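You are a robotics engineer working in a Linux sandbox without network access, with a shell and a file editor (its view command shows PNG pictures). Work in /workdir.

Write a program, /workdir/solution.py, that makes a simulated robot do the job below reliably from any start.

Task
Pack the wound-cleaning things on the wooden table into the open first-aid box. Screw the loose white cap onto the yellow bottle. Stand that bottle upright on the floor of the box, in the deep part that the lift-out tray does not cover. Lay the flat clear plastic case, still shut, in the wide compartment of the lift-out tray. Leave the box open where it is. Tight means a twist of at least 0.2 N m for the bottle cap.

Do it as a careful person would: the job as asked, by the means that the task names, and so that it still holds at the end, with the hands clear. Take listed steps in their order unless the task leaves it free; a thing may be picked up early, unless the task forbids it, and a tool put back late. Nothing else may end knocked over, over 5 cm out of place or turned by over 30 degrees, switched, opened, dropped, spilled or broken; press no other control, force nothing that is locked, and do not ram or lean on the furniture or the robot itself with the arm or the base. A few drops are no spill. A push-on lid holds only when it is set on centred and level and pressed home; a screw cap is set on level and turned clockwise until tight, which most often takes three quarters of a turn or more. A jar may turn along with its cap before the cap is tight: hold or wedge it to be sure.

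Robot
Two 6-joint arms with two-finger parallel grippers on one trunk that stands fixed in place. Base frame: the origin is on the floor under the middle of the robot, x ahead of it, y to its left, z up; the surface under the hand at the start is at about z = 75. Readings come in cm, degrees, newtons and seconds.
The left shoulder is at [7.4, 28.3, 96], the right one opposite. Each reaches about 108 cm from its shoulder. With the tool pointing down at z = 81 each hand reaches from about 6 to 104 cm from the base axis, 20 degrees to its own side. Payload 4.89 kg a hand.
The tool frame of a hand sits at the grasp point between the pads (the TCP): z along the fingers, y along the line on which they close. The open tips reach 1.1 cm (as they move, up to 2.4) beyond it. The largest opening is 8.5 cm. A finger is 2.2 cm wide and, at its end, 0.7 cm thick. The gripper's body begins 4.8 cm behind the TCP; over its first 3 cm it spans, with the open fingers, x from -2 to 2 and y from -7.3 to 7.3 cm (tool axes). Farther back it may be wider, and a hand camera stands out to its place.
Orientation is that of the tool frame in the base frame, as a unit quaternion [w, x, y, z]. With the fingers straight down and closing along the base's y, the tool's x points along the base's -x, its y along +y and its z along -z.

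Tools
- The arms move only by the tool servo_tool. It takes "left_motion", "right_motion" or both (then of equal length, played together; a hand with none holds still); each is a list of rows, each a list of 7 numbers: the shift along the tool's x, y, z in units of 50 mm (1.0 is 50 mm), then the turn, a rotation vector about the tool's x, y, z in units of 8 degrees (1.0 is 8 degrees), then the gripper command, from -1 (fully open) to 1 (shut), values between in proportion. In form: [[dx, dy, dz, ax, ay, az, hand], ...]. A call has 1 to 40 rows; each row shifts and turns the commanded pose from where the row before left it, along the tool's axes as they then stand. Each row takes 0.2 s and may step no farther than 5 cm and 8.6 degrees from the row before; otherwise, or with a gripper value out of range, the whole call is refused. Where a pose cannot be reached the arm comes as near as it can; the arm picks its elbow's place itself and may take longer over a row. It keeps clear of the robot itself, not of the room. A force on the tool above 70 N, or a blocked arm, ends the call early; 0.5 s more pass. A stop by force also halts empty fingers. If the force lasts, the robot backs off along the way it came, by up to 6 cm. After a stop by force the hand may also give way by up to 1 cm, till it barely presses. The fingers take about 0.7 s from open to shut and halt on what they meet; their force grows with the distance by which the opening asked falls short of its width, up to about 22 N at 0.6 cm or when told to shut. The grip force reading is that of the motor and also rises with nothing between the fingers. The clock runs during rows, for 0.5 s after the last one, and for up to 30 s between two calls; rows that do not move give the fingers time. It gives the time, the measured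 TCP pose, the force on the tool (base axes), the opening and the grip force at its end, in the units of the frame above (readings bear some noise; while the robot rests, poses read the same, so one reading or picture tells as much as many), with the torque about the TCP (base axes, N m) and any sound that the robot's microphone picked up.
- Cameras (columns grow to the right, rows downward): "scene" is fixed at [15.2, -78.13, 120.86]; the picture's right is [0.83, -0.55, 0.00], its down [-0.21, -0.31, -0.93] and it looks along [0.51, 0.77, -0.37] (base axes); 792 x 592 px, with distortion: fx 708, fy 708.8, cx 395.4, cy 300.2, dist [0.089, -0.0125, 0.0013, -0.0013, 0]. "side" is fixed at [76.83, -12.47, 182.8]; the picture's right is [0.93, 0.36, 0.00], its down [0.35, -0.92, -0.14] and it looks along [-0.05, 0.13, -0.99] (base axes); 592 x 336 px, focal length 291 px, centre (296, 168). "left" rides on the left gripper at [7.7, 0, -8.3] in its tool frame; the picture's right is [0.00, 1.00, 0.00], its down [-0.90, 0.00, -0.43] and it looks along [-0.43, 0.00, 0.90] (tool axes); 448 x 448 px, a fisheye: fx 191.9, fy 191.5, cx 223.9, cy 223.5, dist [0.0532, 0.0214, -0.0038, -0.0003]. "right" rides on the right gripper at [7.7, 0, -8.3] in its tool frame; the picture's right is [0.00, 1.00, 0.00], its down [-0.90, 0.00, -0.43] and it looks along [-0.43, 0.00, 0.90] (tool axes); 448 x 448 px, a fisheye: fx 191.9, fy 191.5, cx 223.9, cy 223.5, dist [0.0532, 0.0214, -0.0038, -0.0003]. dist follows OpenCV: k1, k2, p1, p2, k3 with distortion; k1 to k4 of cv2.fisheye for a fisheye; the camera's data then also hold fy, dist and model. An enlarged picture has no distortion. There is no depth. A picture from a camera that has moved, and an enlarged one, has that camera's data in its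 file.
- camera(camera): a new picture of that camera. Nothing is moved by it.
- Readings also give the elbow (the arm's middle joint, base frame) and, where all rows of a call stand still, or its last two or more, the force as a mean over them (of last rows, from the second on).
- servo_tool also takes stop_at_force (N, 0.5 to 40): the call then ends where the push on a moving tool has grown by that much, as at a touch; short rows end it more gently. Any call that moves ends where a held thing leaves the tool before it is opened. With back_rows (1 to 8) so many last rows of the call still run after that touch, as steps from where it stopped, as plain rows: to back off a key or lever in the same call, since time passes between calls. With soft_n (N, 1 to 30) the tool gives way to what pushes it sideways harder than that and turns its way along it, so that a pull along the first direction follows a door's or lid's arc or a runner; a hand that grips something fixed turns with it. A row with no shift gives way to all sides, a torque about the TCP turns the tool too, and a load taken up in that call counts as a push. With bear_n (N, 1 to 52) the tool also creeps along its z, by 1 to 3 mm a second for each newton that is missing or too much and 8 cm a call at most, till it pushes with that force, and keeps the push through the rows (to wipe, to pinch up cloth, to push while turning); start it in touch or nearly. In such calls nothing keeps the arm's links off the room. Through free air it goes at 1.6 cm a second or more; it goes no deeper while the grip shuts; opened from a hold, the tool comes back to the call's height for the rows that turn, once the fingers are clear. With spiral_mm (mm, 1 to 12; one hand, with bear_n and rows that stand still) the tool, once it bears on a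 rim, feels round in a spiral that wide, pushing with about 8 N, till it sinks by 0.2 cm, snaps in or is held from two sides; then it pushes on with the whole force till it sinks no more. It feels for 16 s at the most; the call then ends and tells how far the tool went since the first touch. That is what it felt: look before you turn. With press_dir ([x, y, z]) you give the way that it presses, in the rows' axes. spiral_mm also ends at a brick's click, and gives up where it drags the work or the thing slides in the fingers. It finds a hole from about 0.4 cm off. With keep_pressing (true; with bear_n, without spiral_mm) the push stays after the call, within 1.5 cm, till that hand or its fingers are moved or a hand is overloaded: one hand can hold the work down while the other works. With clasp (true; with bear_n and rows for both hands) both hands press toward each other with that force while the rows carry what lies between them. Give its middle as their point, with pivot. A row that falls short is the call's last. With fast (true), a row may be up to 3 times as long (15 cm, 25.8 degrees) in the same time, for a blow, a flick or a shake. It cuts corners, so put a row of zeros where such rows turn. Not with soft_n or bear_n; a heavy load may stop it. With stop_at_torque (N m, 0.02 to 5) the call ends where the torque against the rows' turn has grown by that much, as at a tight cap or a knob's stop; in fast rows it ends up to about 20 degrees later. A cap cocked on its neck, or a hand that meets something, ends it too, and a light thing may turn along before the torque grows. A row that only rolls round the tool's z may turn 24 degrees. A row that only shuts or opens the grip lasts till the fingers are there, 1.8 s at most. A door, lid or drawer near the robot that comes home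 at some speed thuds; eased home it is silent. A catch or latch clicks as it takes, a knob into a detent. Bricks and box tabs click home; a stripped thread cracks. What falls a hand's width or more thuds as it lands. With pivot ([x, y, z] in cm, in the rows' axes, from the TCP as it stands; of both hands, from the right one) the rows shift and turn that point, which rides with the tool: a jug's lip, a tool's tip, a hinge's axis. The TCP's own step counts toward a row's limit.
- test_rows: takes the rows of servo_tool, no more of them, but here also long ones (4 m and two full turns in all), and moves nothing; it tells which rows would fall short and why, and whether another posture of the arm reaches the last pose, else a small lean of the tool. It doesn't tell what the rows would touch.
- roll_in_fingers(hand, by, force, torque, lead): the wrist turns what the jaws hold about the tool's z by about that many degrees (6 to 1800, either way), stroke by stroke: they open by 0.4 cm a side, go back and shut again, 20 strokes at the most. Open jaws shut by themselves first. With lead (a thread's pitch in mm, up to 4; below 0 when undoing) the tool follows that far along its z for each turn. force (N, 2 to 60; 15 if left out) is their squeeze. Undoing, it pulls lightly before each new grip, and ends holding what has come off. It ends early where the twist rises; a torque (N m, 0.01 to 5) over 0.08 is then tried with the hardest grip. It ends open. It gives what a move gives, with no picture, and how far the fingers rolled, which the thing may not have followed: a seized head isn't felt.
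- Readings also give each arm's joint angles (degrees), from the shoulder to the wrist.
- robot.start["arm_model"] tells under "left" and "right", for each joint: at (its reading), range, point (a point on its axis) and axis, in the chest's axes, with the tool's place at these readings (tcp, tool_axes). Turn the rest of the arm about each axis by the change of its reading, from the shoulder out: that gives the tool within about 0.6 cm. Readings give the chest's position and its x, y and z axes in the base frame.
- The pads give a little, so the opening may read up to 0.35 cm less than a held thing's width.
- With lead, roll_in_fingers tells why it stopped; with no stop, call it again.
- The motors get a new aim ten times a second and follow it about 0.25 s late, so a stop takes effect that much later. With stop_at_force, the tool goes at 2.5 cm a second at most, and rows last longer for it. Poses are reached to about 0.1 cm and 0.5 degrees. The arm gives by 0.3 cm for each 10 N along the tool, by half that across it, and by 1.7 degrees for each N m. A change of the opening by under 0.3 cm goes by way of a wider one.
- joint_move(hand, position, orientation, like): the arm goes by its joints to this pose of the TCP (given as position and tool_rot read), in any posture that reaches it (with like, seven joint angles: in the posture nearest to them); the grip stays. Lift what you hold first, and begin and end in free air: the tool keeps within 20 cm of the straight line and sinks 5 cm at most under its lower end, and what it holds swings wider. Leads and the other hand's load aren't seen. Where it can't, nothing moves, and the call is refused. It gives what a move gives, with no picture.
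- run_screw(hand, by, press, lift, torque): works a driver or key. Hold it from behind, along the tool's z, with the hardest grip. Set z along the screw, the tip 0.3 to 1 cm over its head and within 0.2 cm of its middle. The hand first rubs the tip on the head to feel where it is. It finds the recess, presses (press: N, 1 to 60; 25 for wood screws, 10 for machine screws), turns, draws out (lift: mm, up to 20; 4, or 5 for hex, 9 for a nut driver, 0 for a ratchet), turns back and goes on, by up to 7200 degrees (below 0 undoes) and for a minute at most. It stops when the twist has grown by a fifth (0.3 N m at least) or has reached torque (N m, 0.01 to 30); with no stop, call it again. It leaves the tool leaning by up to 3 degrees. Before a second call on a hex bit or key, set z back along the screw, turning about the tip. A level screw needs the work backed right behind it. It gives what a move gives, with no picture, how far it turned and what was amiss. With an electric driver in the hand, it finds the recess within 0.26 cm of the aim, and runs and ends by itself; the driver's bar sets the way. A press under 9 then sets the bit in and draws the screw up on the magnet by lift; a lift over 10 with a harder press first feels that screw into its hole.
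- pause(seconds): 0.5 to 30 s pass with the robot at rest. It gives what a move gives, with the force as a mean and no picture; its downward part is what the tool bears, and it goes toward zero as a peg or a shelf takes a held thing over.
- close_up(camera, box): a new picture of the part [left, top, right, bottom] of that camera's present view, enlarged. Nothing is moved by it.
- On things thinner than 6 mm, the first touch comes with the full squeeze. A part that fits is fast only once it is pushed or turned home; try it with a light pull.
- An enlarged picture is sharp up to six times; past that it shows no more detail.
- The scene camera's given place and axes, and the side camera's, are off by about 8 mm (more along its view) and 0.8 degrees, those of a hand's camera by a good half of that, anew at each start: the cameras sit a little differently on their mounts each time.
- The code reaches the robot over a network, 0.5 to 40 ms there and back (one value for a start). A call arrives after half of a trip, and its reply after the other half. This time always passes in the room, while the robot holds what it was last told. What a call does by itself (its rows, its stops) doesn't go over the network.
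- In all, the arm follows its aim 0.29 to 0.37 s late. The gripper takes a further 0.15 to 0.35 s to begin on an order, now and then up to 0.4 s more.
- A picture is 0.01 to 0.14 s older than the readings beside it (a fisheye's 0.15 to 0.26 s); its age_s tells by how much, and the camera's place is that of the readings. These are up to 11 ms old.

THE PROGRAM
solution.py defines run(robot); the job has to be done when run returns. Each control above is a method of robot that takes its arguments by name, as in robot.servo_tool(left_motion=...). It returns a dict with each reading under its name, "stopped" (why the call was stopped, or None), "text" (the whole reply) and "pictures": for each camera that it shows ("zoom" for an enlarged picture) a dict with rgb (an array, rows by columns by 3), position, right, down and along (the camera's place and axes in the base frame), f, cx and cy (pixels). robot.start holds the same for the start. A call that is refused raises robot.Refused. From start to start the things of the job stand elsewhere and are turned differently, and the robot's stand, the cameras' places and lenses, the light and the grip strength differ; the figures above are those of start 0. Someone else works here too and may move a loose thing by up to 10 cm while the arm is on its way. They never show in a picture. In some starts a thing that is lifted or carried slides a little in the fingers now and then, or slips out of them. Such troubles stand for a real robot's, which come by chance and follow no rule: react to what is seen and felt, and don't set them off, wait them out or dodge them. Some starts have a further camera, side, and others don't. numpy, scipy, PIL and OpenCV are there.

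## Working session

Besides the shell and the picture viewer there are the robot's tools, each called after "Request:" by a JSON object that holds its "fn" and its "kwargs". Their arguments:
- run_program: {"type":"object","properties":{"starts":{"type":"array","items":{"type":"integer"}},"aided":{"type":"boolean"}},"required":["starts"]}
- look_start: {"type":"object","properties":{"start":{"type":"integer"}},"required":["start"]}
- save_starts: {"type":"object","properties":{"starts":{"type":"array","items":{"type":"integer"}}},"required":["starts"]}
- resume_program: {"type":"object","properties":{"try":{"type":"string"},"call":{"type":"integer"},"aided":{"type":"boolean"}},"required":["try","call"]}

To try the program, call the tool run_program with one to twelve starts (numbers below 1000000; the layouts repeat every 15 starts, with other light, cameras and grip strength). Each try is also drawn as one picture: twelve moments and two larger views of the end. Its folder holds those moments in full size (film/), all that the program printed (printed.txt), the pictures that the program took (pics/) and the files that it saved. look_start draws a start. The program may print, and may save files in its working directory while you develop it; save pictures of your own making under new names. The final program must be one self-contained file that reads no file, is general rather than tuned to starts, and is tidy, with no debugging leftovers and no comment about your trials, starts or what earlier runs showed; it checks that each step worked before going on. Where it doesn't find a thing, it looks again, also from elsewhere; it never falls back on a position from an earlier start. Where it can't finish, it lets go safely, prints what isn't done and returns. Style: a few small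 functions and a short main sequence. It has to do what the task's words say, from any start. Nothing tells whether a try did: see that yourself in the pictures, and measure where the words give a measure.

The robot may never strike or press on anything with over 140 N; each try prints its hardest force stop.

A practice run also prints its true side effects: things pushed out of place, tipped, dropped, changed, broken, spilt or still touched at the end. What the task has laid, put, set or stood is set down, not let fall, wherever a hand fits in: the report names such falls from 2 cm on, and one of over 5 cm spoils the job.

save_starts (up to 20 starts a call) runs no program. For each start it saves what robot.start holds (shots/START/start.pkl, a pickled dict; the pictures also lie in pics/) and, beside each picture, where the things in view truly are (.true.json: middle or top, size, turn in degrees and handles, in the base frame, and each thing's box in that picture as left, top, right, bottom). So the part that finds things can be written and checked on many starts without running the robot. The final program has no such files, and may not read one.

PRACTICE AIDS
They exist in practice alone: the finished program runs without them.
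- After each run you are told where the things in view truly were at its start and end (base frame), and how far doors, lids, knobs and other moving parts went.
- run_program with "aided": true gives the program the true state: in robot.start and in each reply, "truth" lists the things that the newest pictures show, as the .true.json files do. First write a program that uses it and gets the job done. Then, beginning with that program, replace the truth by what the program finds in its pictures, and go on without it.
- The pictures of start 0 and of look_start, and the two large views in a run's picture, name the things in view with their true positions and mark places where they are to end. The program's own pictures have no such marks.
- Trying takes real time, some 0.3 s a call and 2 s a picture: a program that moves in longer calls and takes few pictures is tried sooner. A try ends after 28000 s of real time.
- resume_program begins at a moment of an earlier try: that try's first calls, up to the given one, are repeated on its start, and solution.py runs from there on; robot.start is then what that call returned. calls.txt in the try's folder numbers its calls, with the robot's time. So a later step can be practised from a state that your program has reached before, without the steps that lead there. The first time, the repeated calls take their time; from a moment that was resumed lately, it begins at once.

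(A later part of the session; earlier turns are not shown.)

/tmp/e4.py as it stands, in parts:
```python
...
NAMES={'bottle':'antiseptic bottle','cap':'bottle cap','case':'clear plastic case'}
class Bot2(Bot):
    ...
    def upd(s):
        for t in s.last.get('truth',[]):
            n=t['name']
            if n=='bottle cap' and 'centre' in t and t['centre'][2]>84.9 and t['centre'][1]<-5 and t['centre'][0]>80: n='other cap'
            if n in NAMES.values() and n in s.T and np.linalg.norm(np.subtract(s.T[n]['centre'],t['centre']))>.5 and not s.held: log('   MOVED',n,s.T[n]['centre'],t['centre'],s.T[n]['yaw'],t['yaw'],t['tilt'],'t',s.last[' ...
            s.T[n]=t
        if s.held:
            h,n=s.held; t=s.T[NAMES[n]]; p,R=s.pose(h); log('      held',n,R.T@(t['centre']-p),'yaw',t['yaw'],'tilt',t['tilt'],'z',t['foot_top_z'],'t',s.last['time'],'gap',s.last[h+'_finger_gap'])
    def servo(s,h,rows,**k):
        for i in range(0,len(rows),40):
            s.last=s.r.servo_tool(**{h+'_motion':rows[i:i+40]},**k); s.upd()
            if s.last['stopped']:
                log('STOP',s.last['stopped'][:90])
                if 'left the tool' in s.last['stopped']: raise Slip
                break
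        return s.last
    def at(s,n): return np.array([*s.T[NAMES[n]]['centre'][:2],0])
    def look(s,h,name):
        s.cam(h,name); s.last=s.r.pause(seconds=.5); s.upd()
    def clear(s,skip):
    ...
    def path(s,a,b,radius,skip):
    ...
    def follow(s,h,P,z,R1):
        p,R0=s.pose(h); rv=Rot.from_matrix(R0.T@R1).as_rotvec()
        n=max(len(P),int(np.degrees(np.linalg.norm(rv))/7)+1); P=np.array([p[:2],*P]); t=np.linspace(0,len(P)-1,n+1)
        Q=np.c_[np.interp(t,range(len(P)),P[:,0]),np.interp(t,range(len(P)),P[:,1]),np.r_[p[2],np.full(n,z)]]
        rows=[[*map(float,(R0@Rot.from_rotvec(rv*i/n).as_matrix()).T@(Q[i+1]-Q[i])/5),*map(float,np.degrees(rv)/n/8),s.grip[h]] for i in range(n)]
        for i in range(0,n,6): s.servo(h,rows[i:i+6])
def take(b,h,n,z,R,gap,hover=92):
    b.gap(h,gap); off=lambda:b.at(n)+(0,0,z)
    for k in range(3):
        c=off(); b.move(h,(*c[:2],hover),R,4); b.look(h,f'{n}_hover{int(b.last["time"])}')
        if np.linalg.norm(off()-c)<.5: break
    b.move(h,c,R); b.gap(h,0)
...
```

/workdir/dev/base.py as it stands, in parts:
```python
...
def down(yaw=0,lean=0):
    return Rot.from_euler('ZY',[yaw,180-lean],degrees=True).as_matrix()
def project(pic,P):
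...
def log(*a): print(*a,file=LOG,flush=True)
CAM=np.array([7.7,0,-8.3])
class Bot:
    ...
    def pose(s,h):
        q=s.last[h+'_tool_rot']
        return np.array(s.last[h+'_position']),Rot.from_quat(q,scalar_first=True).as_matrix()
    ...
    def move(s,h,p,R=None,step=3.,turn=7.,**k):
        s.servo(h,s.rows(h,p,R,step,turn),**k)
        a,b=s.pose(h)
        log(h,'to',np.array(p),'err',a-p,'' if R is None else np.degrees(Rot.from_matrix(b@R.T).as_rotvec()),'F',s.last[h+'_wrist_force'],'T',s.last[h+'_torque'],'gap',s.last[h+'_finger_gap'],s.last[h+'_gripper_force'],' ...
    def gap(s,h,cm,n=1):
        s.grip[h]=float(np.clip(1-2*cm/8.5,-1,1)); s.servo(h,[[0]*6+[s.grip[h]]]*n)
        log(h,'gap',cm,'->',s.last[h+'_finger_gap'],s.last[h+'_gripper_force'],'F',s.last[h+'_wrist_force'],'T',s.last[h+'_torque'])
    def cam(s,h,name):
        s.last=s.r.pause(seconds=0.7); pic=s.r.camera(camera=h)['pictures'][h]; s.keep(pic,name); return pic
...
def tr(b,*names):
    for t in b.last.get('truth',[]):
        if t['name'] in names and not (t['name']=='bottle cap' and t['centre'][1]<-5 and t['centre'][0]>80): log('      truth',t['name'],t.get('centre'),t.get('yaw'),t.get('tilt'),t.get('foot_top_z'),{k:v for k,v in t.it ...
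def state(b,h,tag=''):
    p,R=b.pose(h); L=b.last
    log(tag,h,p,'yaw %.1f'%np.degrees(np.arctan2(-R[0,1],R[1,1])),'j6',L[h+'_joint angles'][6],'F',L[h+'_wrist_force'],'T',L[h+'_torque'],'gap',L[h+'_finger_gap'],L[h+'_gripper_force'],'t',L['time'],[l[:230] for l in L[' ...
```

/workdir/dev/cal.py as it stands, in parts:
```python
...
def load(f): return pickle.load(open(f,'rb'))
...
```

```bash
cd /workdir; grep -v "^left gap\|^right gap" runs/010_start0/log.txt | cut -c1-170 | tail -42; echo; grep -n "MOVED\|path\|STOP" runs/010_start*/log.txt | cut -c1-200; tail -22 runs/010_start6/log.txt | cut -c1-170
```

```text
left to [44.51 12.1  86.03] err [-0.02 -0.    0.02] [-0.04  0.13  0.05] F [0.5, 0.3, 0.1] T [0.02, -0.04, 0.01] gap 2.93 21.8 t 115.6
path clearance 4.123105625617661
      held bottle [ 1.59 -0.02  5.44] yaw -39.0 tilt 1 z [75.5, 85.1] t 117.4 gap 2.93
      held bottle [ 1.6  -0.05  5.45] yaw -39.0 tilt 1 z [75.5, 85.1] t 119.3 gap 2.93
      held bottle [ 1.6  -0.01  5.5 ] yaw -39.0 tilt 1 z [87.0, 96.6] t 121.1 gap 2.93
left to [76.01  8.4  97.43] err [-0.09  0.03  0.07] [-0.17 -0.09  0.04] F [-0.3, -0.6, -0.1] T [-0.01, -0.01, -0.02] gap 2.93 21.8 t 121.1
      held bottle [ 1.62 -0.02  5.48] yaw -39.0 tilt 1 z [87.0, 96.6] t 123.1 gap 2.93
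left to [88.51  8.4  97.43] err [-0.05 -0.01  0.06] [ 0.28 -0.01  0.12] F [-0.6, -0.4, -1.2] T [-0.01, 0.03, 0.01] gap 2.93 21.3 t 123.1
      held bottle [ 1.61 -0.02  5.49] yaw -39.0 tilt 1 z [87.0, 96.6] t 125.4 gap 2.93
      held bottle [ 1.56 -0.06  5.5 ] yaw -39.0 tilt 1 z [77.0, 86.6] t 127.2 gap 2.93
left to [88.51  8.4  87.43] err [ 0.07 -0.04  0.05] [ 0.04 -0.22  0.08] F [-0.6, -0.3, -1.5] T [0.04, 0.0, 0.01] gap 2.93 21.6 t 127.2
      held bottle [ 1.58 -0.07  5.46] yaw -39.0 tilt 1 z [75.3, 84.9] t 129.7 gap 2.93
STOP stopped in row 10 (left hand): the force on the tool changed by as much as was asked; the 
left to [88.58  8.36 84.48] err [ 0.04 -0.01  1.27] [ 0.11 -0.01  0.02] F [0.8, 0.9, 1.0] T [0.0, -0.04, 0.0] gap 2.93 21.8 t 129.7
      truth antiseptic bottle [89.2, 8.2, 80.0] -39.0 0 [75.3, 84.8] {}
      truth bottle cap [89.3, 8.1, 84.2] -26.0 0 [83.3, 85.1] {}
left to [88.61  8.35 93.74] err [-0.06  0.04 -0.01] [-0.04  0.38  0.17] F [-0.5, 1.3, 1.1] T [0.01, -0.01, 0.0] gap 5.0 0.1 t 132.6
left to [ 60  30 100] err [ 0.08  0.27 -0.11] [ 0.   -0.23 -0.34] F [0.6, 0.5, 0.0] T [-0.01, -0.01, -0.01] gap 5.0 0.1 t 137.8
      truth antiseptic bottle [89.2, 8.2, 80.0] -39.0 0 [75.3, 84.8] {}
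right to [ 64.7 -42.4  95. ] err [ 0.03 -0.03 -0.11] [-0.03  0.16 -0.2 ] F [0.0, 0.4, 1.2] T [0.03, -0.01, 0.02] gap 8.53 0.1 t 141.1
right to [ 64.7 -42.4  92. ] err [ 0.03 -0.03  0.07] [-0.03  0.16  0.28] F [-0.6, 0.2, 0.2] T [-0.03, -0.01, 0.03] gap 8.53 0.1 t 145.4
right to [ 64.7 -42.4  77.5] err [-0.08  0.05 -0.02] [-0.29 -0.21 -0.2 ] F [-0.4, 0.4, 0.0] T [-0.03, 0.04, 0.03] gap 8.53 0.1 t 149.7
      held case [-0.09  0.13  1.35] yaw -71.0 tilt 0 z [78.1, 80.4] t 153.1 gap 6.57
right to [ 64.62 -42.35  80.71] err [ 0.12  0.   -0.06]  F [-0.3, 1.0, -0.8] T [-0.02, -0.01, 0.0] gap 6.57 21.9 t 153.1
path clearance 9.5
      held case [-0.07  0.09  1.38] yaw -49.0 tilt 0 z [78.2, 80.6] t 155.0 gap 6.57
      held case [-0.08  0.09  1.41] yaw -28.0 tilt 0 z [78.4, 80.7] t 156.8 gap 6.57
      held case [-0.06  0.11  1.33] yaw -7.0 tilt 0 z [78.4, 80.7] t 158.6 gap 6.57
      held case [-0.16  0.15  1.39] yaw 0.0 tilt 0 z [78.5, 80.8] t 159.7 gap 6.57
      held case [-0.19  0.16  1.34] yaw 1.0 tilt 1 z [75.7, 78.1] t 160.9 gap 6.57
right to [45.   8.  78.2] err [0.12 0.04 0.04] [0.11 0.46 0.34] F [0.4, -0.1, -0.9] T [0.0, -0.01, -0.02] gap 6.57 21.7 t 160.9
      held case [-0.13  0.12  1.34] yaw 1.0 tilt 0 z [75.0, 77.4] t 162.3 gap 6.57
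STOP stopped in row 5 (right hand): the force on the tool changed by as much as was asked; the 
right to [45.12  8.04 76.24] err [-0.04 -0.07  1.3 ] [ 0.11  0.   -0.  ] F [-0.2, 0.1, -0.2] T [0.02, -0.01, 0.01] gap 6.57 21.7 t 162.3
right to [45.  8. 92.] err [-0.04  0.1   0.06] [-0.11 -0.11 -0.11] F [0.4, -0.2, -0.5] T [-0.01, -0.02, 0.01] gap 8.53 0.0 t 165.8
right to [ 50 -25 100] err [ 0.04 -0.07 -0.06] [-0.11 -0.11 -0.  ] F [0.1, 0.9, 0.0] T [0.0, -0.01, 0.0] gap 8.53 0.0 t 168.6
left to [45.  8. 92.] err [ 0.06  0.   -0.01] [0.   0.07 0.  ] F [0.9, -0.1, 1.4] T [-0.03, 0.01, 0.02] gap 8.53 0.0 t 173.1
left to [44.84  8.09 84.45] err [-0.12  0.01  0.08] [-0.33 -0.18  0.  ] F [0.4, 0.0, -0.2] T [0.01, 0.0, 0.02] gap 8.53 0.0 t 176.9
   MOVED clear plastic case [45.2, 8.1, 76.1] [44.9, 13.3, 76.1] 1.0 0.0 0 t 178.6
left to [44.84  8.09 78.45] err [0.08 0.13 0.37] [ 1.18 -0.05 -0.18] F [-0.5, 3.6, 13.2] T [0.59, 0.15, -0.02] gap 8.67 1.8 t 178.6
   MOVED clear plastic case [44.9, 13.3, 76.1] [44.7, 10.3, 76.1] 0.0 0.0 0 t 180.4
STOP stopped in row 1 (left hand): the held thing left the tool; the commanded pose is now the 

runs/010_start0/log.txt:8:path clearance 7.211102550927978
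runs/010_start0/log.txt:11:STOP stopped in row 4 (left hand): the force on the tool changed by as much as was asked; the c
runs/010_start0/log.txt:37:STOP stopped in row 6 (left hand): the force on the tool changed by as much as was asked; the c
runs/010_start0/log.txt:41:STOP stopped in row 2 (left hand): it sank and bears again, or is held from two sides; the comm
runs/010_start0/log.txt:50:STOP stopped in row 14 (left hand): the torque grew by the amount asked; the commanded pose is 
runs/010_start0/log.txt:77:path clearance 4.123105625617661
runs/010_start0/log.txt:88:STOP stopped in row 10 (left hand): the force on the tool changed by as much as was asked; the 
runs/010_start0/log.txt:103:path clearance 9.5
runs/010_start0/log.txt:111:STOP stopped in row 5 (right hand): the force on the tool changed by as much as was asked; the 
runs/010_start0/log.txt:119:   MOVED clear plastic case [45.2, 8.1, 76.1] [44.9, 13.3, 76.1] 1.0 0.0 0 t 178.6
runs/010_start0/log.txt:121:   MOVED clear plastic case [44.9, 13.3, 76.1] [44.7, 10.3, 76.1] 0.0 0.0 0 t 180.4
runs/010_start0/log.txt:122:STOP stopped in row 1 (left hand): the held thing left the tool; the commanded pose is now the 
runs/010_start6/log.txt:8:path clearance 5.5
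runs/010_start6/log.txt:13:STOP stopped in row 2 (left hand): the force on the tool changed by as much as was asked; the c
runs/010_start6/log.txt:39:STOP stopped in row 5 (left hand): the force on the tool changed by as much as was asked; the c
runs/010_start6/log.txt:43:STOP stopped in row 2 (left hand): it sank and bears again, or is held from two sides; the comm
runs/010_start6/log.txt:52:STOP stopped in row 14 (left hand): the torque grew by the amount asked; the commanded pose is 
runs/010_start6/log.txt:79:path clearance 4.123105625617661
runs/010_start6/log.txt:91:STOP stopped in row 9 (left hand): the force on the tool changed by as much as was asked; the c
runs/010_start6/log.txt:106:path clearance 9.5
runs/010_start6/log.txt:108:STOP stopped in row 6 (right hand): the held thing left the tool; the commanded pose is now the
      held bottle [ 1.65 -0.08  5.61] yaw -47.0 tilt 1 z [76.9, 86.5] t 132.3 gap 2.91
left to [93.51  8.4  87.43] err [0.13 0.08 0.09] [-0.02 -0.1  -0.17] F [-0.3, 0.2, -0.7] T [0.0, 0.01, 0.02] gap 2.91 34.2 t 132.3
      held bottle [ 1.67 -0.    5.55] yaw -47.0 tilt 1 z [75.3, 84.9] t 134.5 gap 2.91
STOP stopped in row 9 (left hand): the force on the tool changed by as much as was asked; the c
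left to [93.64  8.48 84.52] err [ 0.01 -0.08  1.35] [-0.01 -0.13 -0.01] F [-0.7, -0.3, 0.7] T [0.01, 0.03, -0.01] gap 2.91 35.3 t 134.5
left gap 5 -> 4.96 0.0 F [0.8, -0.2, -0.1] T [-0.02, 0.01, 0.01]
      truth antiseptic bottle [94.2, 8.2, 80.0] -47.0 0 [75.3, 84.8] {}
      truth bottle cap [94.3, 8.2, 84.2] -25.0 0 [83.3, 85.1] {}
left to [93.7   8.49 93.89] err [-0.05  0.02 -0.05] [ 0.01 -0.1   0.3 ] F [-0.2, -0.4, -0.2] T [0.0, -0.03, -0.02] gap 4.96 0.0 t 137.7
left to [ 60  30 100] err [ 0.19  0.02 -0.03] [ 0.11 -0.23 -0.46] F [0.7, -0.3, 0.0] T [0.04, 0.0, 0.0] gap 4.96 0.0 t 143.2
      truth antiseptic bottle [94.2, 8.2, 80.0] -47.0 0 [75.3, 84.8] {}
right to [ 61.  -41.6  95. ] err [-0.06  0.07 -0.01] [-0.18  0.14  0.02] F [0.3, 0.6, 0.2] T [0.0, 0.03, 0.0] gap 8.51 0.1 t 146.7
right gap 8.5 -> 8.51 0.1 F [0.3, 0.6, 0.6] T [-0.01, 0.01, 0.0]
right to [ 61.  -41.6  92. ] err [ 0.01 -0.08 -0.03] [-0.18  0.14  0.09] F [-0.6, 0.2, -0.3] T [0.02, 0.01, 0.02] gap 8.51 0.0 t 151.1
right to [ 61.  -41.6  77.5] err [ 0.02 -0.11  0.01] [ 0.18 -0.14 -0.39] F [0.5, -0.2, 0.1] T [0.0, 0.01, 0.01] gap 8.51 0.0 t 155.4
right gap 0 -> 6.56 35.1 F [1.1, -0.2, -0.6] T [0.0, 0.01, 0.02]
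      held case [ 0.12 -0.15  1.39] yaw 102.0 tilt 0 z [78.1, 80.4] t 159.0 gap 6.56
right to [ 61.02 -41.71  80.76] err [-0.05  0.12 -0.07]  F [0.5, -0.2, -0.4] T [0.02, 0.02, -0.01] gap 6.56 34.7 t 159.0
path clearance 9.5
      held case [-14.68   2.59   4.76] yaw 114.0 tilt 0 z [75.0, 77.3] t 161.0 gap 0.0
STOP stopped in row 6 (right hand): the held thing left the tool; the commanded pose is now the
right to [ 47.67 -28.12  88.76] err [ 0.09 -0.03  0.  ]  F [-0.1, 0.1, 0.2] T [0.0, 0.02, 0.01] gap 0.0 24.9 t 162.7
```

```bash
cd /workdir; python3 - <<'E'
s=open('/tmp/e4.py').read()
head=s[:s.index('def take(')]
head=head.replace("s.cam(h,name); s.last=s.r.pause(seconds=.5); s.upd()",
"""s.last=s.r.pause(seconds=.7); rep=s.r.camera(camera=h); pic=rep['pictures'][h]
        if 'truth' in rep: s.last['truth']=rep['truth']
        s.upd(); s.n=getattr(s,'n',0)+1; pickle.dump(dict(pic,T=dict(s.T),tcp=s.pose(h if h!='scene' else 'left'),hand=h),open(f'{s.n:02d}_{name}.pkl','wb')); return pic
    def zoom2(s,h,pic,P,half,name):
        u,v=project(pic,P)[0]; u=np.clip(u,half,447-half); v=np.clip(v,half,447-half)
        z=s.r.close_up(camera=h,box=[int(u-half),int(v-half),int(u+half),int(v+half)])['pictures']['zoom']
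        pickle.dump(dict(z,T=dict(s.T),tcp=s.pose(h),hand=h),open(f'{s.n:02d}_{name}_z.pkl','wb'))""")
head=head.replace("if 'left the tool' in s.last['stopped']: raise Slip","if 'left the tool' in s.last['stopped'] and s.held: raise Slip")
body='''
class Bad(Exception): pass
PARK={'left':(55,38,104),'right':(55,-38,104)}
def survey(b,h,eye):
    for yaw,lean in ((-70,-10),(0,-10),(70,-10),(0,-35),(0,20)):
        R=down(yaw,lean); b.move(h,eye-R@CAM,R,4); b.look(h,h+'_over')
    b.move(h,PARK[h],down(),4)
def take(b,h,n,z,lean,yawf,gap,reach,near,tag):
    b.gap(h,gap)
    for k in range(5):
        c=b.at(n); R=down(yawf(),lean); p=c+(0,0,z)-R[:,2]*reach; top=max(p[2]+near+6,b.pose(h)[0][2])
        if b.T[NAMES[n]]['tilt']>20: raise Bad(n+' tilted')
        b.move(h,(*b.pose(h)[0][:2],top),None,4); b.move(h,(*p[:2],top),R,4); b.move(h,p+(0,0,near+6),R,4); b.look(h,tag+'_hover')
        if np.linalg.norm(b.at(n)-c)>.5: continue
        b.move(h,p+(0,0,near),R); b.look(h,tag+'_near')
        if np.linalg.norm(b.at(n)-c)>.5: continue
        b.move(h,p,R,.5,stop_at_force=3); stop=b.last['stopped']; b.look(h,tag+'_grasp')
        if stop or np.linalg.norm(b.at(n)-c)>.5: continue
        b.gap(h,0)
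        if b.last[h+'_finger_gap']>2: b.held=h,n; return
        b.gap(h,gap)
    raise Bad('no grasp '+n)
def put(b,h,gap,low):
    p,R=b.pose(h); b.move(h,p-(0,0,low),R,.25,stop_at_force=3); b.held=None; b.gap(h,gap)
def retry(b,f):
    for k in range(4):
        try: return f(b)
        except Slip:
            h,n=b.held; p=b.pose(h)[0]; t=b.last['time']; b.held=None; b.move(h,(*p[:2],max(p[2]+5,95)),None); b.gap(h,8.5); b.look(h,'slipped_'+n); b.look('scene','scene'); T=b.T[NAMES[n]]
            print('slip',f.__name__,t,p,'->',T['centre'],T['tilt']); log('SLIP',T)
W=np.array([45,12.,0]); h='left'; r='right'
def bring_bottle(b):
    take(b,h,'bottle',81.8,0,lambda:0,8.5,0,4.8,'bottle'); b.move(h,b.pose(h)[0]+(0,0,.5),down())
    b.follow(h,b.path(b.at('bottle'),W,2.1,[NAMES['bottle']]),82.3,down(30)); put(b,h,8.5,1.5); b.move(h,W+(0,0,95),down(30))
RH=down(-60,-77); D=np.array([*RH[:2,2],0]); D/=np.linalg.norm(D)
def hold(b):
    b.move(h,b.at('cap')+(0,0,95),down(57,0)); b.move(r,(50,-25,100),down(-60,0),4)
    for k in range(3):
        c=b.at('bottle'); b.move(r,c-9*D+(0,0,92),RH); b.move(r,c-9*D+(0,0,79),RH); b.look(r,'hold_hover')
        if np.linalg.norm(b.at('bottle')-c)>.5: continue
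        b.move(r,c-5*D+(0,0,79),RH); b.look(r,'hold_near')
        if np.linalg.norm(b.at('bottle')-c)>.5: continue
        b.move(r,c-0.8*D+(0,0,79),RH); b.look(r,'hold_grasp'); b.gap(r,0); b.look(r,'hold_shut'); return
def set_cap(b):
    take(b,h,'cap',77.9,0,lambda:(b.T['bottle cap']['yaw']+147+90)%180-90,5.5,0,2,'cap'); b.move(h,b.pose(h)[0]+(0,0,3.3),None)
    c=b.at('bottle'); u=b.pose(h)[0]*(1,1,0)-c; u/=np.linalg.norm(u); R=down(120,0)
    b.move(h,c+u*10+(0,0,81.2),None); b.move(h,c+u*10+(0,0,89),None); b.move(h,c+(0,0,89),R); b.move(h,c+(0,0,88.3),R)
    b.look(h,'neck_left'); p=b.look(r,'neck_right'); b.zoom2(r,p,c+(0,0,84.5),60,'neck_right')
    b.move(h,c+(0,0,85),R,0.2,stop_at_force=3); state(b,h)
    b.servo(h,[[0,0,0,0,0,0,1]]*2,bear_n=8,spiral_mm=4); state(b,h); b.held=None
def screw(b):
    N=('bottle cap','antiseptic bottle'); tr(b,*N); c=b.at('bottle')
    b.servo(h,[[0,0,0,0,0,1,1]]*34,bear_n=5,stop_at_torque=0.25); state(b,h); tr(b,*N)
    for i in range(3):
        if b.last['stopped']: break
        b.gap(h,4.5); b.servo(h,[[0,0,0,0,0,-2.25,b.grip[h]]]*10); b.gap(h,0)
        b.servo(h,[[0,0,0,0,0,.75,1]]*30,bear_n=5,stop_at_torque=0.25); state(b,h); tr(b,*N)
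    for i in range(3):
        b.servo(h,[[0,0,0,0,0,.25,1]]*2+[[0,0,0,0,0,0,1]]*4); state(b,h); log('   right T',b.last['right_torque'])
    tr(b,*N); print('twist',b.last['left_torque'][2],b.last['left_gripper_force'],b.T['bottle cap']['foot_top_z'])
    b.gap(h,5.5); b.move(h,c+(0,0,95),None); b.move(h,c+(0,0,95),down(0,0)); b.look(r,'screwed'); b.gap(r,8.5); b.move(r,c-9*D+(0,0,79),RH); b.move(r,c-12*D+(0,0,95),RH); b.move(r,PARK[r],down(0,0),4)
def see_box(b):
    G=np.array(b.T['first-aid box well']['top'])*(1,1,0); b.move(h,G+(-8,6,99),down(0,15),4); p=b.look(h,'box'); b.zoom2(h,p,G+(0,6,85),120,'box')
def bottle_in(b):
    see_box(b); G=np.array(b.T['first-aid box well']['top'])*(1,1,0)-(1.5,0,0); R=down(-10,22); o=-R[:,2]*1.6*(1,1,0)
    if b.T[NAMES['bottle']]['foot_top_z'][0]>75.2: return
    take(b,h,'bottle',83.95,22,lambda:-10,5.5,1.6,2.6,'capped'); p=b.pose(h)[0]; z=p[2]; b.move(h,p+(0,0,.6),R)
    F=G-(12.5,0,0); b.follow(h,b.path(b.at('bottle'),F+o,2.1,[NAMES['bottle'],'bottle cap']),z+.6,R)
    b.move(h,F+o+(0,0,z+12),R); b.move(h,G+o+(0,0,z+12),R); b.look(h,'bover'); b.move(h,G+o+(0,0,z+2),R); put(b,h,5,3)
    b.move(h,b.pose(h)[0]+(0,0,8),R); b.look(h,'bdone')
def bring_case(b):
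    b.move(h,PARK[h],down(),4); yaw=lambda:(b.T[NAMES['case']]['yaw']+90)%180-90; V=np.array([45,8.,0])
    take(b,r,'case',77.5,0,yaw,8.5,0,2.5,'caseR'); b.move(r,b.pose(r)[0]+(0,0,3.2),None)
    b.follow(r,b.path(b.at('case'),V,5,[NAMES['case'],'clear case lid']),80.7,down(0,0)); b.move(r,V+(0,0,78.2),down(0,0)); put(b,r,8.5,2); b.move(r,V+(0,0,92),down(0,0)); b.move(r,PARK[r],down(0,0),4)
def case_in(b):
    N=('clear plastic case','clear case lid','lift-out tray'); yaw=lambda:(b.T[NAMES['case']]['yaw']+90)%180-90
    if b.T[NAMES['case']]['foot_top_z'][0]>76: raise Bad('case up')
    take(b,h,'case',76.75,12,yaw,8.5,1.74,2,'caseL'); p=b.pose(h)[0]; b.look(h,'case_shut'); b.move(h,p+(0,0,3.2),None)
    G=np.array(b.T['wide tray well']['top'])*(1,1,0); R=down(b.T['wide tray well']['yaw']+90,12); off=-R[:,2]*1.74; F=G-(17,0,0); o=off*(1,1,0)
    b.follow(h,b.path(b.at('case'),F+o,4,[NAMES['case'],'clear case lid']),p[2]+3.2,R)
    b.move(h,F+off+(0,0,88.5),R); b.move(h,G+off+(0,0,88.5),R); p=b.look(h,'lover'); b.zoom2(h,p,(G[0]-1,G[1],87),130,'lover')
    b.move(h,G+off+(0,0,85.1),R,.3,stop_at_force=3); state(b,h); b.look(h,'lin'); tr(b,*N)
    b.held=None; b.gap(h,7.3); state(b,h); tr(b,*N)
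    b.move(h,G+off+(0,0,93),R); p=b.look(h,'ldone'); b.zoom2(h,p,(G[0],G[1],84),90,'ldone'); tr(b,*N); see_box(b)
def run(robot):
    b=Bot2(robot)
    b.move(r,PARK[r],down(),4); survey(b,h,np.array([62,10,104])); survey(b,r,np.array([63,-22,104]))
    try:
        for f in (bring_bottle,hold,set_cap,screw,bottle_in,bring_case,case_in): retry(b,f)
    except Bad as e: print('BAD',e)
'''
open('/tmp/e5.py','w').write(head+body)
E
cat dev/base.py /tmp/e5.py > solution.py; python3 -c "import ast;ast.parse(open('solution.py').read())"
```

```text
(no output)
```

Request:
{"fn": "run_program", "kwargs": {"starts": [1,2,3], "aided": true}}

```text
start 1: the program ran to its end; ended at 293 s after 199 calls; force stops 0; side effects: none; picture: runs/011_start1/film.png
truly, at the start (base frame, cm): antiseptic bottle middle [55.7, 20.2, 79.7], turned -43.0 degrees; first-aid box well top [90.6, 8.3, 75.3], turned -89.0 degrees; clear plastic case middle [88.5, -27.7, 76.1], turned -87.0 degrees; wide tray well top [90.3, 21.4, 81.8], turned -89.0 degrees; long gauze roll middle [76.9, 34.0, 76.3]; bottle cap middle [62.0, 22.9, 75.9], turned -90.0 degrees; paper scrap middle [67.8, -13.3, 75.4]; iodine swab sachet middle [67.0, -23.1, 75.8]; long wrapped bandage middle [61.6, -1.6, 76.2]; alcohol swab sachet middle [67.5, -22.5, 75.2]; short gauze roll middle [80.2, 29.2, 76.4]; alcohol swab sachet middle [64.6, -27.3, 75.2]; torn foil wrapper middle [71.2, -6.9, 75.3]; plaster tape roll middle [84.7, 35.0, 76.2], turned 132.0 degrees; short wrapped bandage middle [77.1, -15.5, 76.3]; bottle cap middle [90.4, -12.9, 85.7], turned -140.0 degrees
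truly, at the end (base frame, cm): antiseptic bottle middle [89.1, 8.5, 80.0], turned -11.0 degrees; first-aid box well top [90.6, 8.3, 75.3], turned -89.0 degrees; clear plastic case middle [90.4, 21.1, 82.9], turned 1.0 degrees; wide tray well top [90.3, 21.3, 81.7], turned -89.0 degrees; bottle cap middle [89.2, 8.4, 84.2], turned -34.0 degrees; clear case lid middle [90.4, 21.1, 84.5], turned to -0.0 degrees (shut 0.0, open 95.0); lift-out tray middle [90.4, 19.3, 83.1], turned -89.0 degrees; first-aid box middle [90.7, 13.9, 80.2], turned -89.0 degrees; red latch middle [103.3, 14.1, 105.7], turned to 70.1 degrees (shut 0.0, open 70.0); first-aid box lid middle [103.9, 14.2, 94.2], turned to 96.8 degrees (shut 0.0, open 90.0); red carry handle middle [105.2, 14.1, 91.1], turned to 0.5 degrees (shut 0.0, open 90.0); short gauze roll middle [80.2, 29.2, 76.4]; paper scrap middle [83.7, 0.4, 75.3]; plaster tape roll middle [85.4, 30.8, 76.2], turned 132.0 degrees; long gauze roll middle [76.9, 34.0, 76.3]; plaster tape roll middle [84.7, 35.0, 76.2], turned 132.0 degrees
truly, parts that move: clear case lid turns from 0 (shut) to 95 (open) degrees: -0 at the start, -0 to -0 on the way, -0 at the end; red latch turns from 0 (shut) to 70 (open) degrees: 70.1 at the start, 70.1 to 70.1 on the way, 70.1 at the end; first-aid box lid turns from 0 (shut) to 90 (open) degrees: 96.8 at the start, 96.8 to 96.8 on the way, 96.8 at the end; red carry handle turns from 0 (shut) to 90 (open) degrees: 0.4 at the start, 0.4 to 0.5 on the way, 0.5 at the end
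twist 0.37 24.1 [83.0, 84.8]

start 2: the program ran to its end; ended at 342 s after 228 calls; force stops 0; side effects: none; picture: runs/011_start2/film.png
truly, at the start (base frame, cm): antiseptic bottle middle [66.5, 31.5, 79.7], turned -134.0 degrees; first-aid box well top [90.6, 8.3, 75.3], turned -89.0 degrees; clear plastic case middle [57.7, -15.5, 76.1], turned -83.0 degrees; wide tray well top [90.3, 21.4, 81.8], turned -89.0 degrees; clear case lid middle [57.8, -15.5, 77.8], turned to -0.0 degrees (shut 0.0, open 95.0); long gauze roll middle [76.9, 34.0, 76.3]; bottle cap middle [62.0, 22.9, 75.9], turned -90.0 degrees; long wrapped bandage middle [61.6, -1.6, 76.2]; short gauze roll middle [80.2, 29.2, 76.4]; plaster tape roll middle [84.7, 35.0, 76.2], turned 132.0 degrees; paper scrap middle [67.8, -13.3, 75.4]; plaster tape roll middle [85.4, 30.8, 76.2], turned 132.0 degrees; torn foil wrapper middle [71.2, -6.9, 75.3]; iodine swab sachet middle [67.0, -23.1, 75.8]
truly, at the end (base frame, cm): antiseptic bottle middle [88.5, 8.3, 80.0], turned -100.0 degrees; first-aid box well top [90.6, 8.3, 75.3], turned -89.0 degrees; clear plastic case middle [90.4, 21.4, 82.9], turned 1.0 degrees; wide tray well top [90.3, 21.3, 81.7], turned -89.0 degrees; bottle cap middle [88.6, 8.3, 84.2], turned -26.0 degrees; clear case lid middle [90.3, 21.4, 84.5], turned to -0.0 degrees (shut 0.0, open 95.0); lift-out tray middle [90.4, 19.3, 83.1], turned -89.0 degrees; first-aid box middle [90.7, 13.9, 80.2], turned -89.0 degrees; red latch middle [103.4, 14.1, 105.7], turned to 70.1 degrees (shut 0.0, open 70.0); first-aid box lid middle [103.9, 14.1, 94.2], turned to 96.8 degrees (shut 0.0, open 90.0); red carry handle middle [105.2, 14.1, 91.1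], turned to 0.5 degrees (shut 0.0, open 90.0); short gauze roll middle [80.2, 29.2, 76.4]; paper scrap middle [83.7, 0.4, 75.3]; plaster tape roll middle [85.4, 30.8, 76.2], turned 132.0 degrees; long gauze roll middle [76.9, 34.0, 76.3]; plaster tape roll middle [84.7, 35.0, 76.2], turned 132.0 degrees
truly, parts that move: clear case lid turns from 0 (shut) to 95 (open) degrees: -0 at the start, -0 to -0 on the way, -0 at the end; red latch turns from 0 (shut) to 70 (open) degrees: 70.1 at the start, 70.1 to 70.1 on the way, 70.1 at the end; first-aid box lid turns from 0 (shut) to 90 (open) degrees: 96.8 at the start, 96.8 to 96.8 on the way, 96.8 at the end; red carry handle turns from 0 (shut) to 90 (open) degrees: 0.4 at the start, 0.4 to 0.5 on the way, 0.5 at the end
twist 0.35 37.9 [83.0, 84.8]
slip case_in 299.5 [73.02 21.4  81.64] -> [70.7, 21.5, 76.1] 0

start 3: the program ran to its end; ended at 316 s after 225 calls; force stops 0; side effects: none; picture: runs/011_start3/film.png
truly, at the start (base frame, cm): antiseptic bottle middle [56.4, 28.1, 79.7], turned 130.0 degrees; first-aid box well top [90.6, 3.3, 75.3], turned -89.0 degrees; clear plastic case middle [54.4, -27.0, 76.1], turned 129.0 degrees; wide tray well top [90.3, 16.4, 81.8], turned -89.0 degrees; long gauze roll middle [76.9, 29.0, 76.3]; clear case lid middle [54.3, -27.0, 77.8], turned to -0.0 degrees (shut 0.0, open 95.0); long wrapped bandage middle [61.6, -6.6, 76.2]; short gauze roll middle [80.2, 24.2, 76.4]; bottle cap middle [62.0, 17.9, 75.9], turned -90.0 degrees; plaster tape roll middle [84.7, 30.0, 76.2], turned 132.0 degrees; paper scrap middle [67.8, -18.3, 75.4]; plaster tape roll middle [85.4, 25.8, 76.2], turned 132.0 degrees; torn foil wrapper middle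 [71.2, -11.9, 75.3]; iodine swab sachet middle [67.0, -28.1, 75.8]; alcohol swab sachet middle [67.5, -27.5, 75.2]; torn paper sleeve middle [74.1, -8.6, 75.4]
truly, at the end (base frame, cm): antiseptic bottle middle [89.4, 3.4, 80.0], turned 159.0 degrees; first-aid box well top [90.6, 3.3, 75.3], turned -89.0 degrees; clear plastic case middle [90.4, 16.1, 82.9], turned -179.0 degrees; wide tray well top [90.3, 16.3, 81.7], turned -89.0 degrees; bottle cap middle [89.5, 3.3, 84.2], turned -27.0 degrees; clear case lid middle [90.4, 16.1, 84.5], turned to -0.0 degrees (shut 0.0, open 95.0); lift-out tray middle [90.4, 14.3, 83.1], turned -89.0 degrees; first-aid box middle [90.7, 8.9, 80.2], turned -89.0 degrees; first-aid box lid middle [103.9, 9.2, 94.2], turned to 96.8 degrees (shut 0.0, open 90.0); red latch middle [103.3, 9.1, 105.7], turned to 70.1 degrees (shut 0.0, open 70.0); red carry handle middle [105.2, 9.1, 91.1], turned to 0.5 degrees (shut 0.0, open 90.0); short gauze roll middle [80.2, 24.2, 76.4]; paper scrap middle [83.6, -4.6, 75.3]; plaster tape roll middle [85.4, 25.8, 76.2], turned 132.0 degrees; long gauze roll middle [76.9, 29.0, 76.3]; torn paper sleeve middle [74.1, -8.6, 75.4]
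truly, parts that move: clear case lid turns from 0 (shut) to 95 (open) degrees: -0 at the start, -0 to -0 on the way, -0 at the end; red latch turns from 0 (shut) to 70 (open) degrees: 70.1 at the start, 70.1 to 70.1 on the way, 70.1 at the end; first-aid box lid turns from 0 (shut) to 90 (open) degrees: 96.8 at the start, 96.8 to 96.8 on the way, 96.8 at the end; red carry handle turns from 0 (shut) to 90 (open) degrees: 0.4 at the start, 0.4 to 0.5 on the way, 0.5 at the end
twist 0.32 37.8 [83.0, 84.8]
slip bring_case 234.4 [45.06  3.04 80.74] -> [45.0, 0.9, 76.1] 0
```

```bash
cd /workdir; grep -n "MOVED\|path\|SLIP" runs/011_start*/log.txt | cut -c1-200; tail -22 runs/011_start1/log.txt | cut -c1-200
```

```text
runs/011_start1/log.txt:23:path clearance 5.220153254455275
runs/011_start1/log.txt:99:path clearance 4.123105625617661
runs/011_start1/log.txt:125:path clearance 7.0
runs/011_start1/log.txt:149:path clearance 8.0
runs/011_start1/log.txt:164:   MOVED clear plastic case [90.6, 21.1, 84.3] [90.4, 21.1, 82.9] 1.0 1.0 0 t 286.9
runs/011_start2/log.txt:23:path clearance 3.905124837953327
runs/011_start2/log.txt:99:path clearance 4.123105625617661
runs/011_start2/log.txt:112:   MOVED bottle cap [89.4, 8.3, 84.3] [88.6, 8.3, 84.2] -27.0 -26.0 0 t 225.7
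runs/011_start2/log.txt:120:   MOVED clear plastic case [57.7, -15.5, 76.1] [50.4, -16.2, 76.1] -83.0 -84.0 0 t 242.8
runs/011_start2/log.txt:130:path clearance 9.5
runs/011_start2/log.txt:152:path clearance 8.0
runs/011_start2/log.txt:158:SLIP {'name': 'clear plastic case', 'centre': [70.7, 21.5, 76.1], 'size': [12.1, 6.2, 2.3], 'yaw': 12.0, 'tilt': 0, 'foot_top_z': [75.0, 77.3]}
runs/011_start2/log.txt:169:path clearance 8.0
runs/011_start2/log.txt:183:   MOVED clear plastic case [90.4, 21.4, 84.5] [90.4, 21.4, 82.9] 1.0 1.0 0 t 336.4
runs/011_start3/log.txt:23:path clearance 8.845903006477066
runs/011_start3/log.txt:99:path clearance 4.123105625617661
runs/011_start3/log.txt:124:path clearance 9.5
runs/011_start3/log.txt:130:SLIP {'name': 'clear plastic case', 'centre': [45.0, 0.9, 76.1], 'size': [12.1, 6.2, 2.3], 'yaw': 171.0, 'tilt': 0, 'foot_top_z': [75.0, 77.3]}
runs/011_start3/log.txt:136:   MOVED clear plastic case [45.0, 0.9, 76.1] [39.1, 3.2, 76.1] 171.0 172.0 0 t 249.7
runs/011_start3/log.txt:146:path clearance 3.5
runs/011_start3/log.txt:166:path clearance 8.0
runs/011_start3/log.txt:181:   MOVED clear plastic case [90.3, 16.2, 84.3] [90.4, 16.1, 82.9] -179.0 -179.0 0 t 310.0
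left to [72.94 21.29 90.2 ] err [-0.4   0.04 -0.2 ] [-0.16  0.18  0.48] F [0.8, -0.3, -0.5] T [-0.02, -0.02, 0.0] gap 6.59 23.3 t 277.1
      held case [-0.05  0.1   2.46] yaw 1.0 tilt 0 z [86.8, 89.1] t 279.4 gap 6.59
left to [89.94 21.29 90.2 ] err [0.2  0.09 0.2 ] [ 0.25 -0.06 -0.05] F [-0.3, 0.5, 0.5] T [0.0, 0.01, 0.01] gap 6.59 24.0 t 279.4
      held case [-0.06  0.1   2.48] yaw 1.0 tilt 0 z [86.8, 89.1] t 280.6 gap 6.59
      held case [-0.05  0.15  2.51] yaw 1.0 tilt 0 z [83.1, 85.5] t 284.4 gap 6.59
left to [89.94 21.29 86.8 ] err [ 0.09 -0.36 -0.06] [ 0.25 -0.06 -0.05] F [0.6, 0.2, 0.3] T [-0.02, -0.02, -0.01] gap 6.59 23.6 t 284.4
 left [90.03 20.93 86.74] yaw 0.9 j6 6.4 F [0.6, 0.2, 0.3] T [-0.02, -0.02, -0.01] gap 6.59 23.6 t 284.4 []
      held case [-0.05  0.15  2.51] yaw 1.0 tilt 0 z [83.1, 85.5] t 285.6 gap 6.59
      truth clear plastic case [90.6, 21.1, 84.3] 1.0 0 [83.1, 85.5] {}
      truth clear case lid [90.6, 21.1, 85.9] None None None {'handles': [[90.7, 17.8, 85.6]], 'moves': 'turns', 'axis': [-1.0, -0.02, 0.0], 'pivot': [90.6, 24.3, 85.5], 'now': 0.0, 'shut_open': [0.0,
      truth lift-out tray [90.4, 19.3, 83.1] -89.0 0 [81.4, 84.8] {}
   MOVED clear plastic case [90.6, 21.1, 84.3] [90.4, 21.1, 82.9] 1.0 1.0 0 t 286.9
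left gap 7.3 -> 7.34 0.0 F [-0.7, -0.5, -1.5] T [-0.02, 0.01, 0.01]
 left [89.93 20.97 86.76] yaw 0.9 j6 6.4 F [-0.7, -0.5, -1.5] T [-0.02, 0.01, 0.01] gap 7.34 0.0 t 286.9 []
      truth clear plastic case [90.4, 21.1, 82.9] 1.0 0 [81.7, 84.0] {}
      truth clear case lid [90.4, 21.1, 84.5] None None None {'handles': [[90.5, 17.8, 84.2]], 'moves': 'turns', 'axis': [-1.0, -0.02, 0.0], 'pivot': [90.3, 24.4, 84.0], 'now': -0.0, 'shut_open': [0.0
      truth lift-out tray [90.4, 19.3, 83.1] -89.0 0 [81.4, 84.7] {}
left to [89.94 21.29 94.7 ] err [ 0.25  0.2  -0.06] [-0.11  0.18  0.03] F [0.5, -0.2, 0.5] T [0.0, -0.03, 0.03] gap 7.34 0.1 t 288.6
      truth clear plastic case [90.4, 21.1, 82.9] 1.0 0 [81.7, 84.0] {}
      truth clear case lid [90.4, 21.1, 84.5] None None None {'handles': [[90.5, 17.8, 84.2]], 'moves': 'turns', 'axis': [-1.0, -0.02, 0.0], 'pivot': [90.3, 24.4, 84.0], 'now': -0.0, 'shut_open': [0.0
      truth lift-out tray [90.4, 19.3, 83.1] -89.0 0 [81.4, 84.7] {}
left to [82.6 14.3 99. ] err [-0.19  0.05  0.02] [-0.21 -0.17 -0.14] F [-0.4, -0.5, 0.8] T [0.01, 0.02, -0.03] gap 7.34 0.1 t 291.5
```

```bash
cd /workdir; ls runs/011_start2/*.pkl | xargs -n1 basename | tr '\n' ' '; grep -n "held bottle" runs/011_start2/log.txt | tail -9 | cut -c1-120; cat > dev/pm.py <<'E'
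import sys,pickle,numpy as np,cv2
cols,size=int(sys.argv[1]),int(sys.argv[2]); ims=[]
for f in sys.argv[3:]:
    im=pickle.load(open(f,'rb'))['rgb'][...,::-1].astype(np.float32); im=np.clip(im*235/np.percentile(im,99),0,255).astype(np.uint8)
    im=cv2.resize(im,(size,size),interpolation=cv2.INTER_AREA); cv2.putText(im,f.split('/')[-1][:-4],(3,12),0,.4,(0,255,255)); ims.append(im)
while len(ims)%cols: ims.append(ims[0]*0)
cv2.imwrite('/tmp/a.png',np.vstack([np.hstack(ims[i:i+cols]) for i in range(0,len(ims),cols)]))
E
cd runs/011_start1; python3 ../../dev/pm.py 5 320 02*.pkl 04*.pkl 07* 11* 12* 13* 14* 16* 18* 19* 20* 21* 22* 2[3-9]*box*.pkl *caseR*pkl
```

```text
01_left_over.pkl 02_left_over.pkl 03_left_over.pkl 04_left_over.pkl 05_left_over.pkl 06_right_over.pkl 07_right_over.pkl 08_right_over.pkl 09_right_over.pkl 10_right_over.pkl 11_bottle_hover.pkl 12_bottle_near.pkl 13_bottle_grasp.pkl 14_hold_hover.pkl 15_hold_near.pkl 16_hold_grasp.pkl 17_hold_shut.pkl 18_cap_hover.pkl 19_cap_near.pkl 20_cap_grasp.pkl 21_neck_left.pkl 22_neck_right.pkl 22_neck_right_z.pkl 23_screwed.pkl 24_box.pkl 24_box_z.pkl 25_capped_hover.pkl 26_capped_near.pkl 27_capped_grasp.pkl 28_bover.pkl 29_bdone.pkl 30_caseR_hover.pkl 31_caseR_near.pkl 32_caseR_hover.pkl 33_caseR_near.pkl 34_caseR_grasp.pkl 35_caseL_hover.pkl 36_caseL_near.pkl 37_caseL_grasp.pkl 38_case_shut.pkl 39_slipped_case.pkl 40_scene.pkl 41_caseL_hover.pkl 42_caseL_near.pkl 43_caseL_grasp.pkl 44_case_shut.pkl 45_lover.pkl 45_lover_z.pkl 46_lin.pkl 47_ldone.pkl 47_ldone_z.pkl 48_box.pkl 48_box_z.pkl 26:      held bottle [ 0.04 -0.04  2.1 ] yaw -104.0 tilt 0 z [75.0, 84.5] t 75.3 gap 4.23
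97:      held bottle [ 1.48 -0.02  5.45] yaw -106.0 tilt 1 z [75.6, 85.1] t 211.3 gap 2.99
100:      held bottle [ 1.97 -0.01  5.94] yaw -100.0 tilt 5 z [74.9, 84.8] t 213.2 gap 2.96
101:      held bottle [2.01 0.   5.9 ] yaw -100.0 tilt 5 z [74.9, 84.8] t 215.2 gap 2.96
102:      held bottle [2.   0.03 5.97] yaw -100.0 tilt 5 z [86.2, 96.1] t 217.1 gap 2.96
104:      held bottle [2.   0.01 5.9 ] yaw -101.0 tilt 5 z [86.2, 96.1] t 219.2 gap 2.96
106:      held bottle [2.01 0.02 5.91] yaw -101.0 tilt 5 z [86.2, 96.1] t 220.4 gap 2.96
107:      held bottle [ 1.99 -0.02  5.95] yaw -100.0 tilt 5 z [76.3, 86.2] t 222.3 gap 2.96
109:      held bottle [ 1.99 -0.03  5.91] yaw -100.0 tilt 5 z [75.2, 85.1] t 224.2 gap 2.96
```

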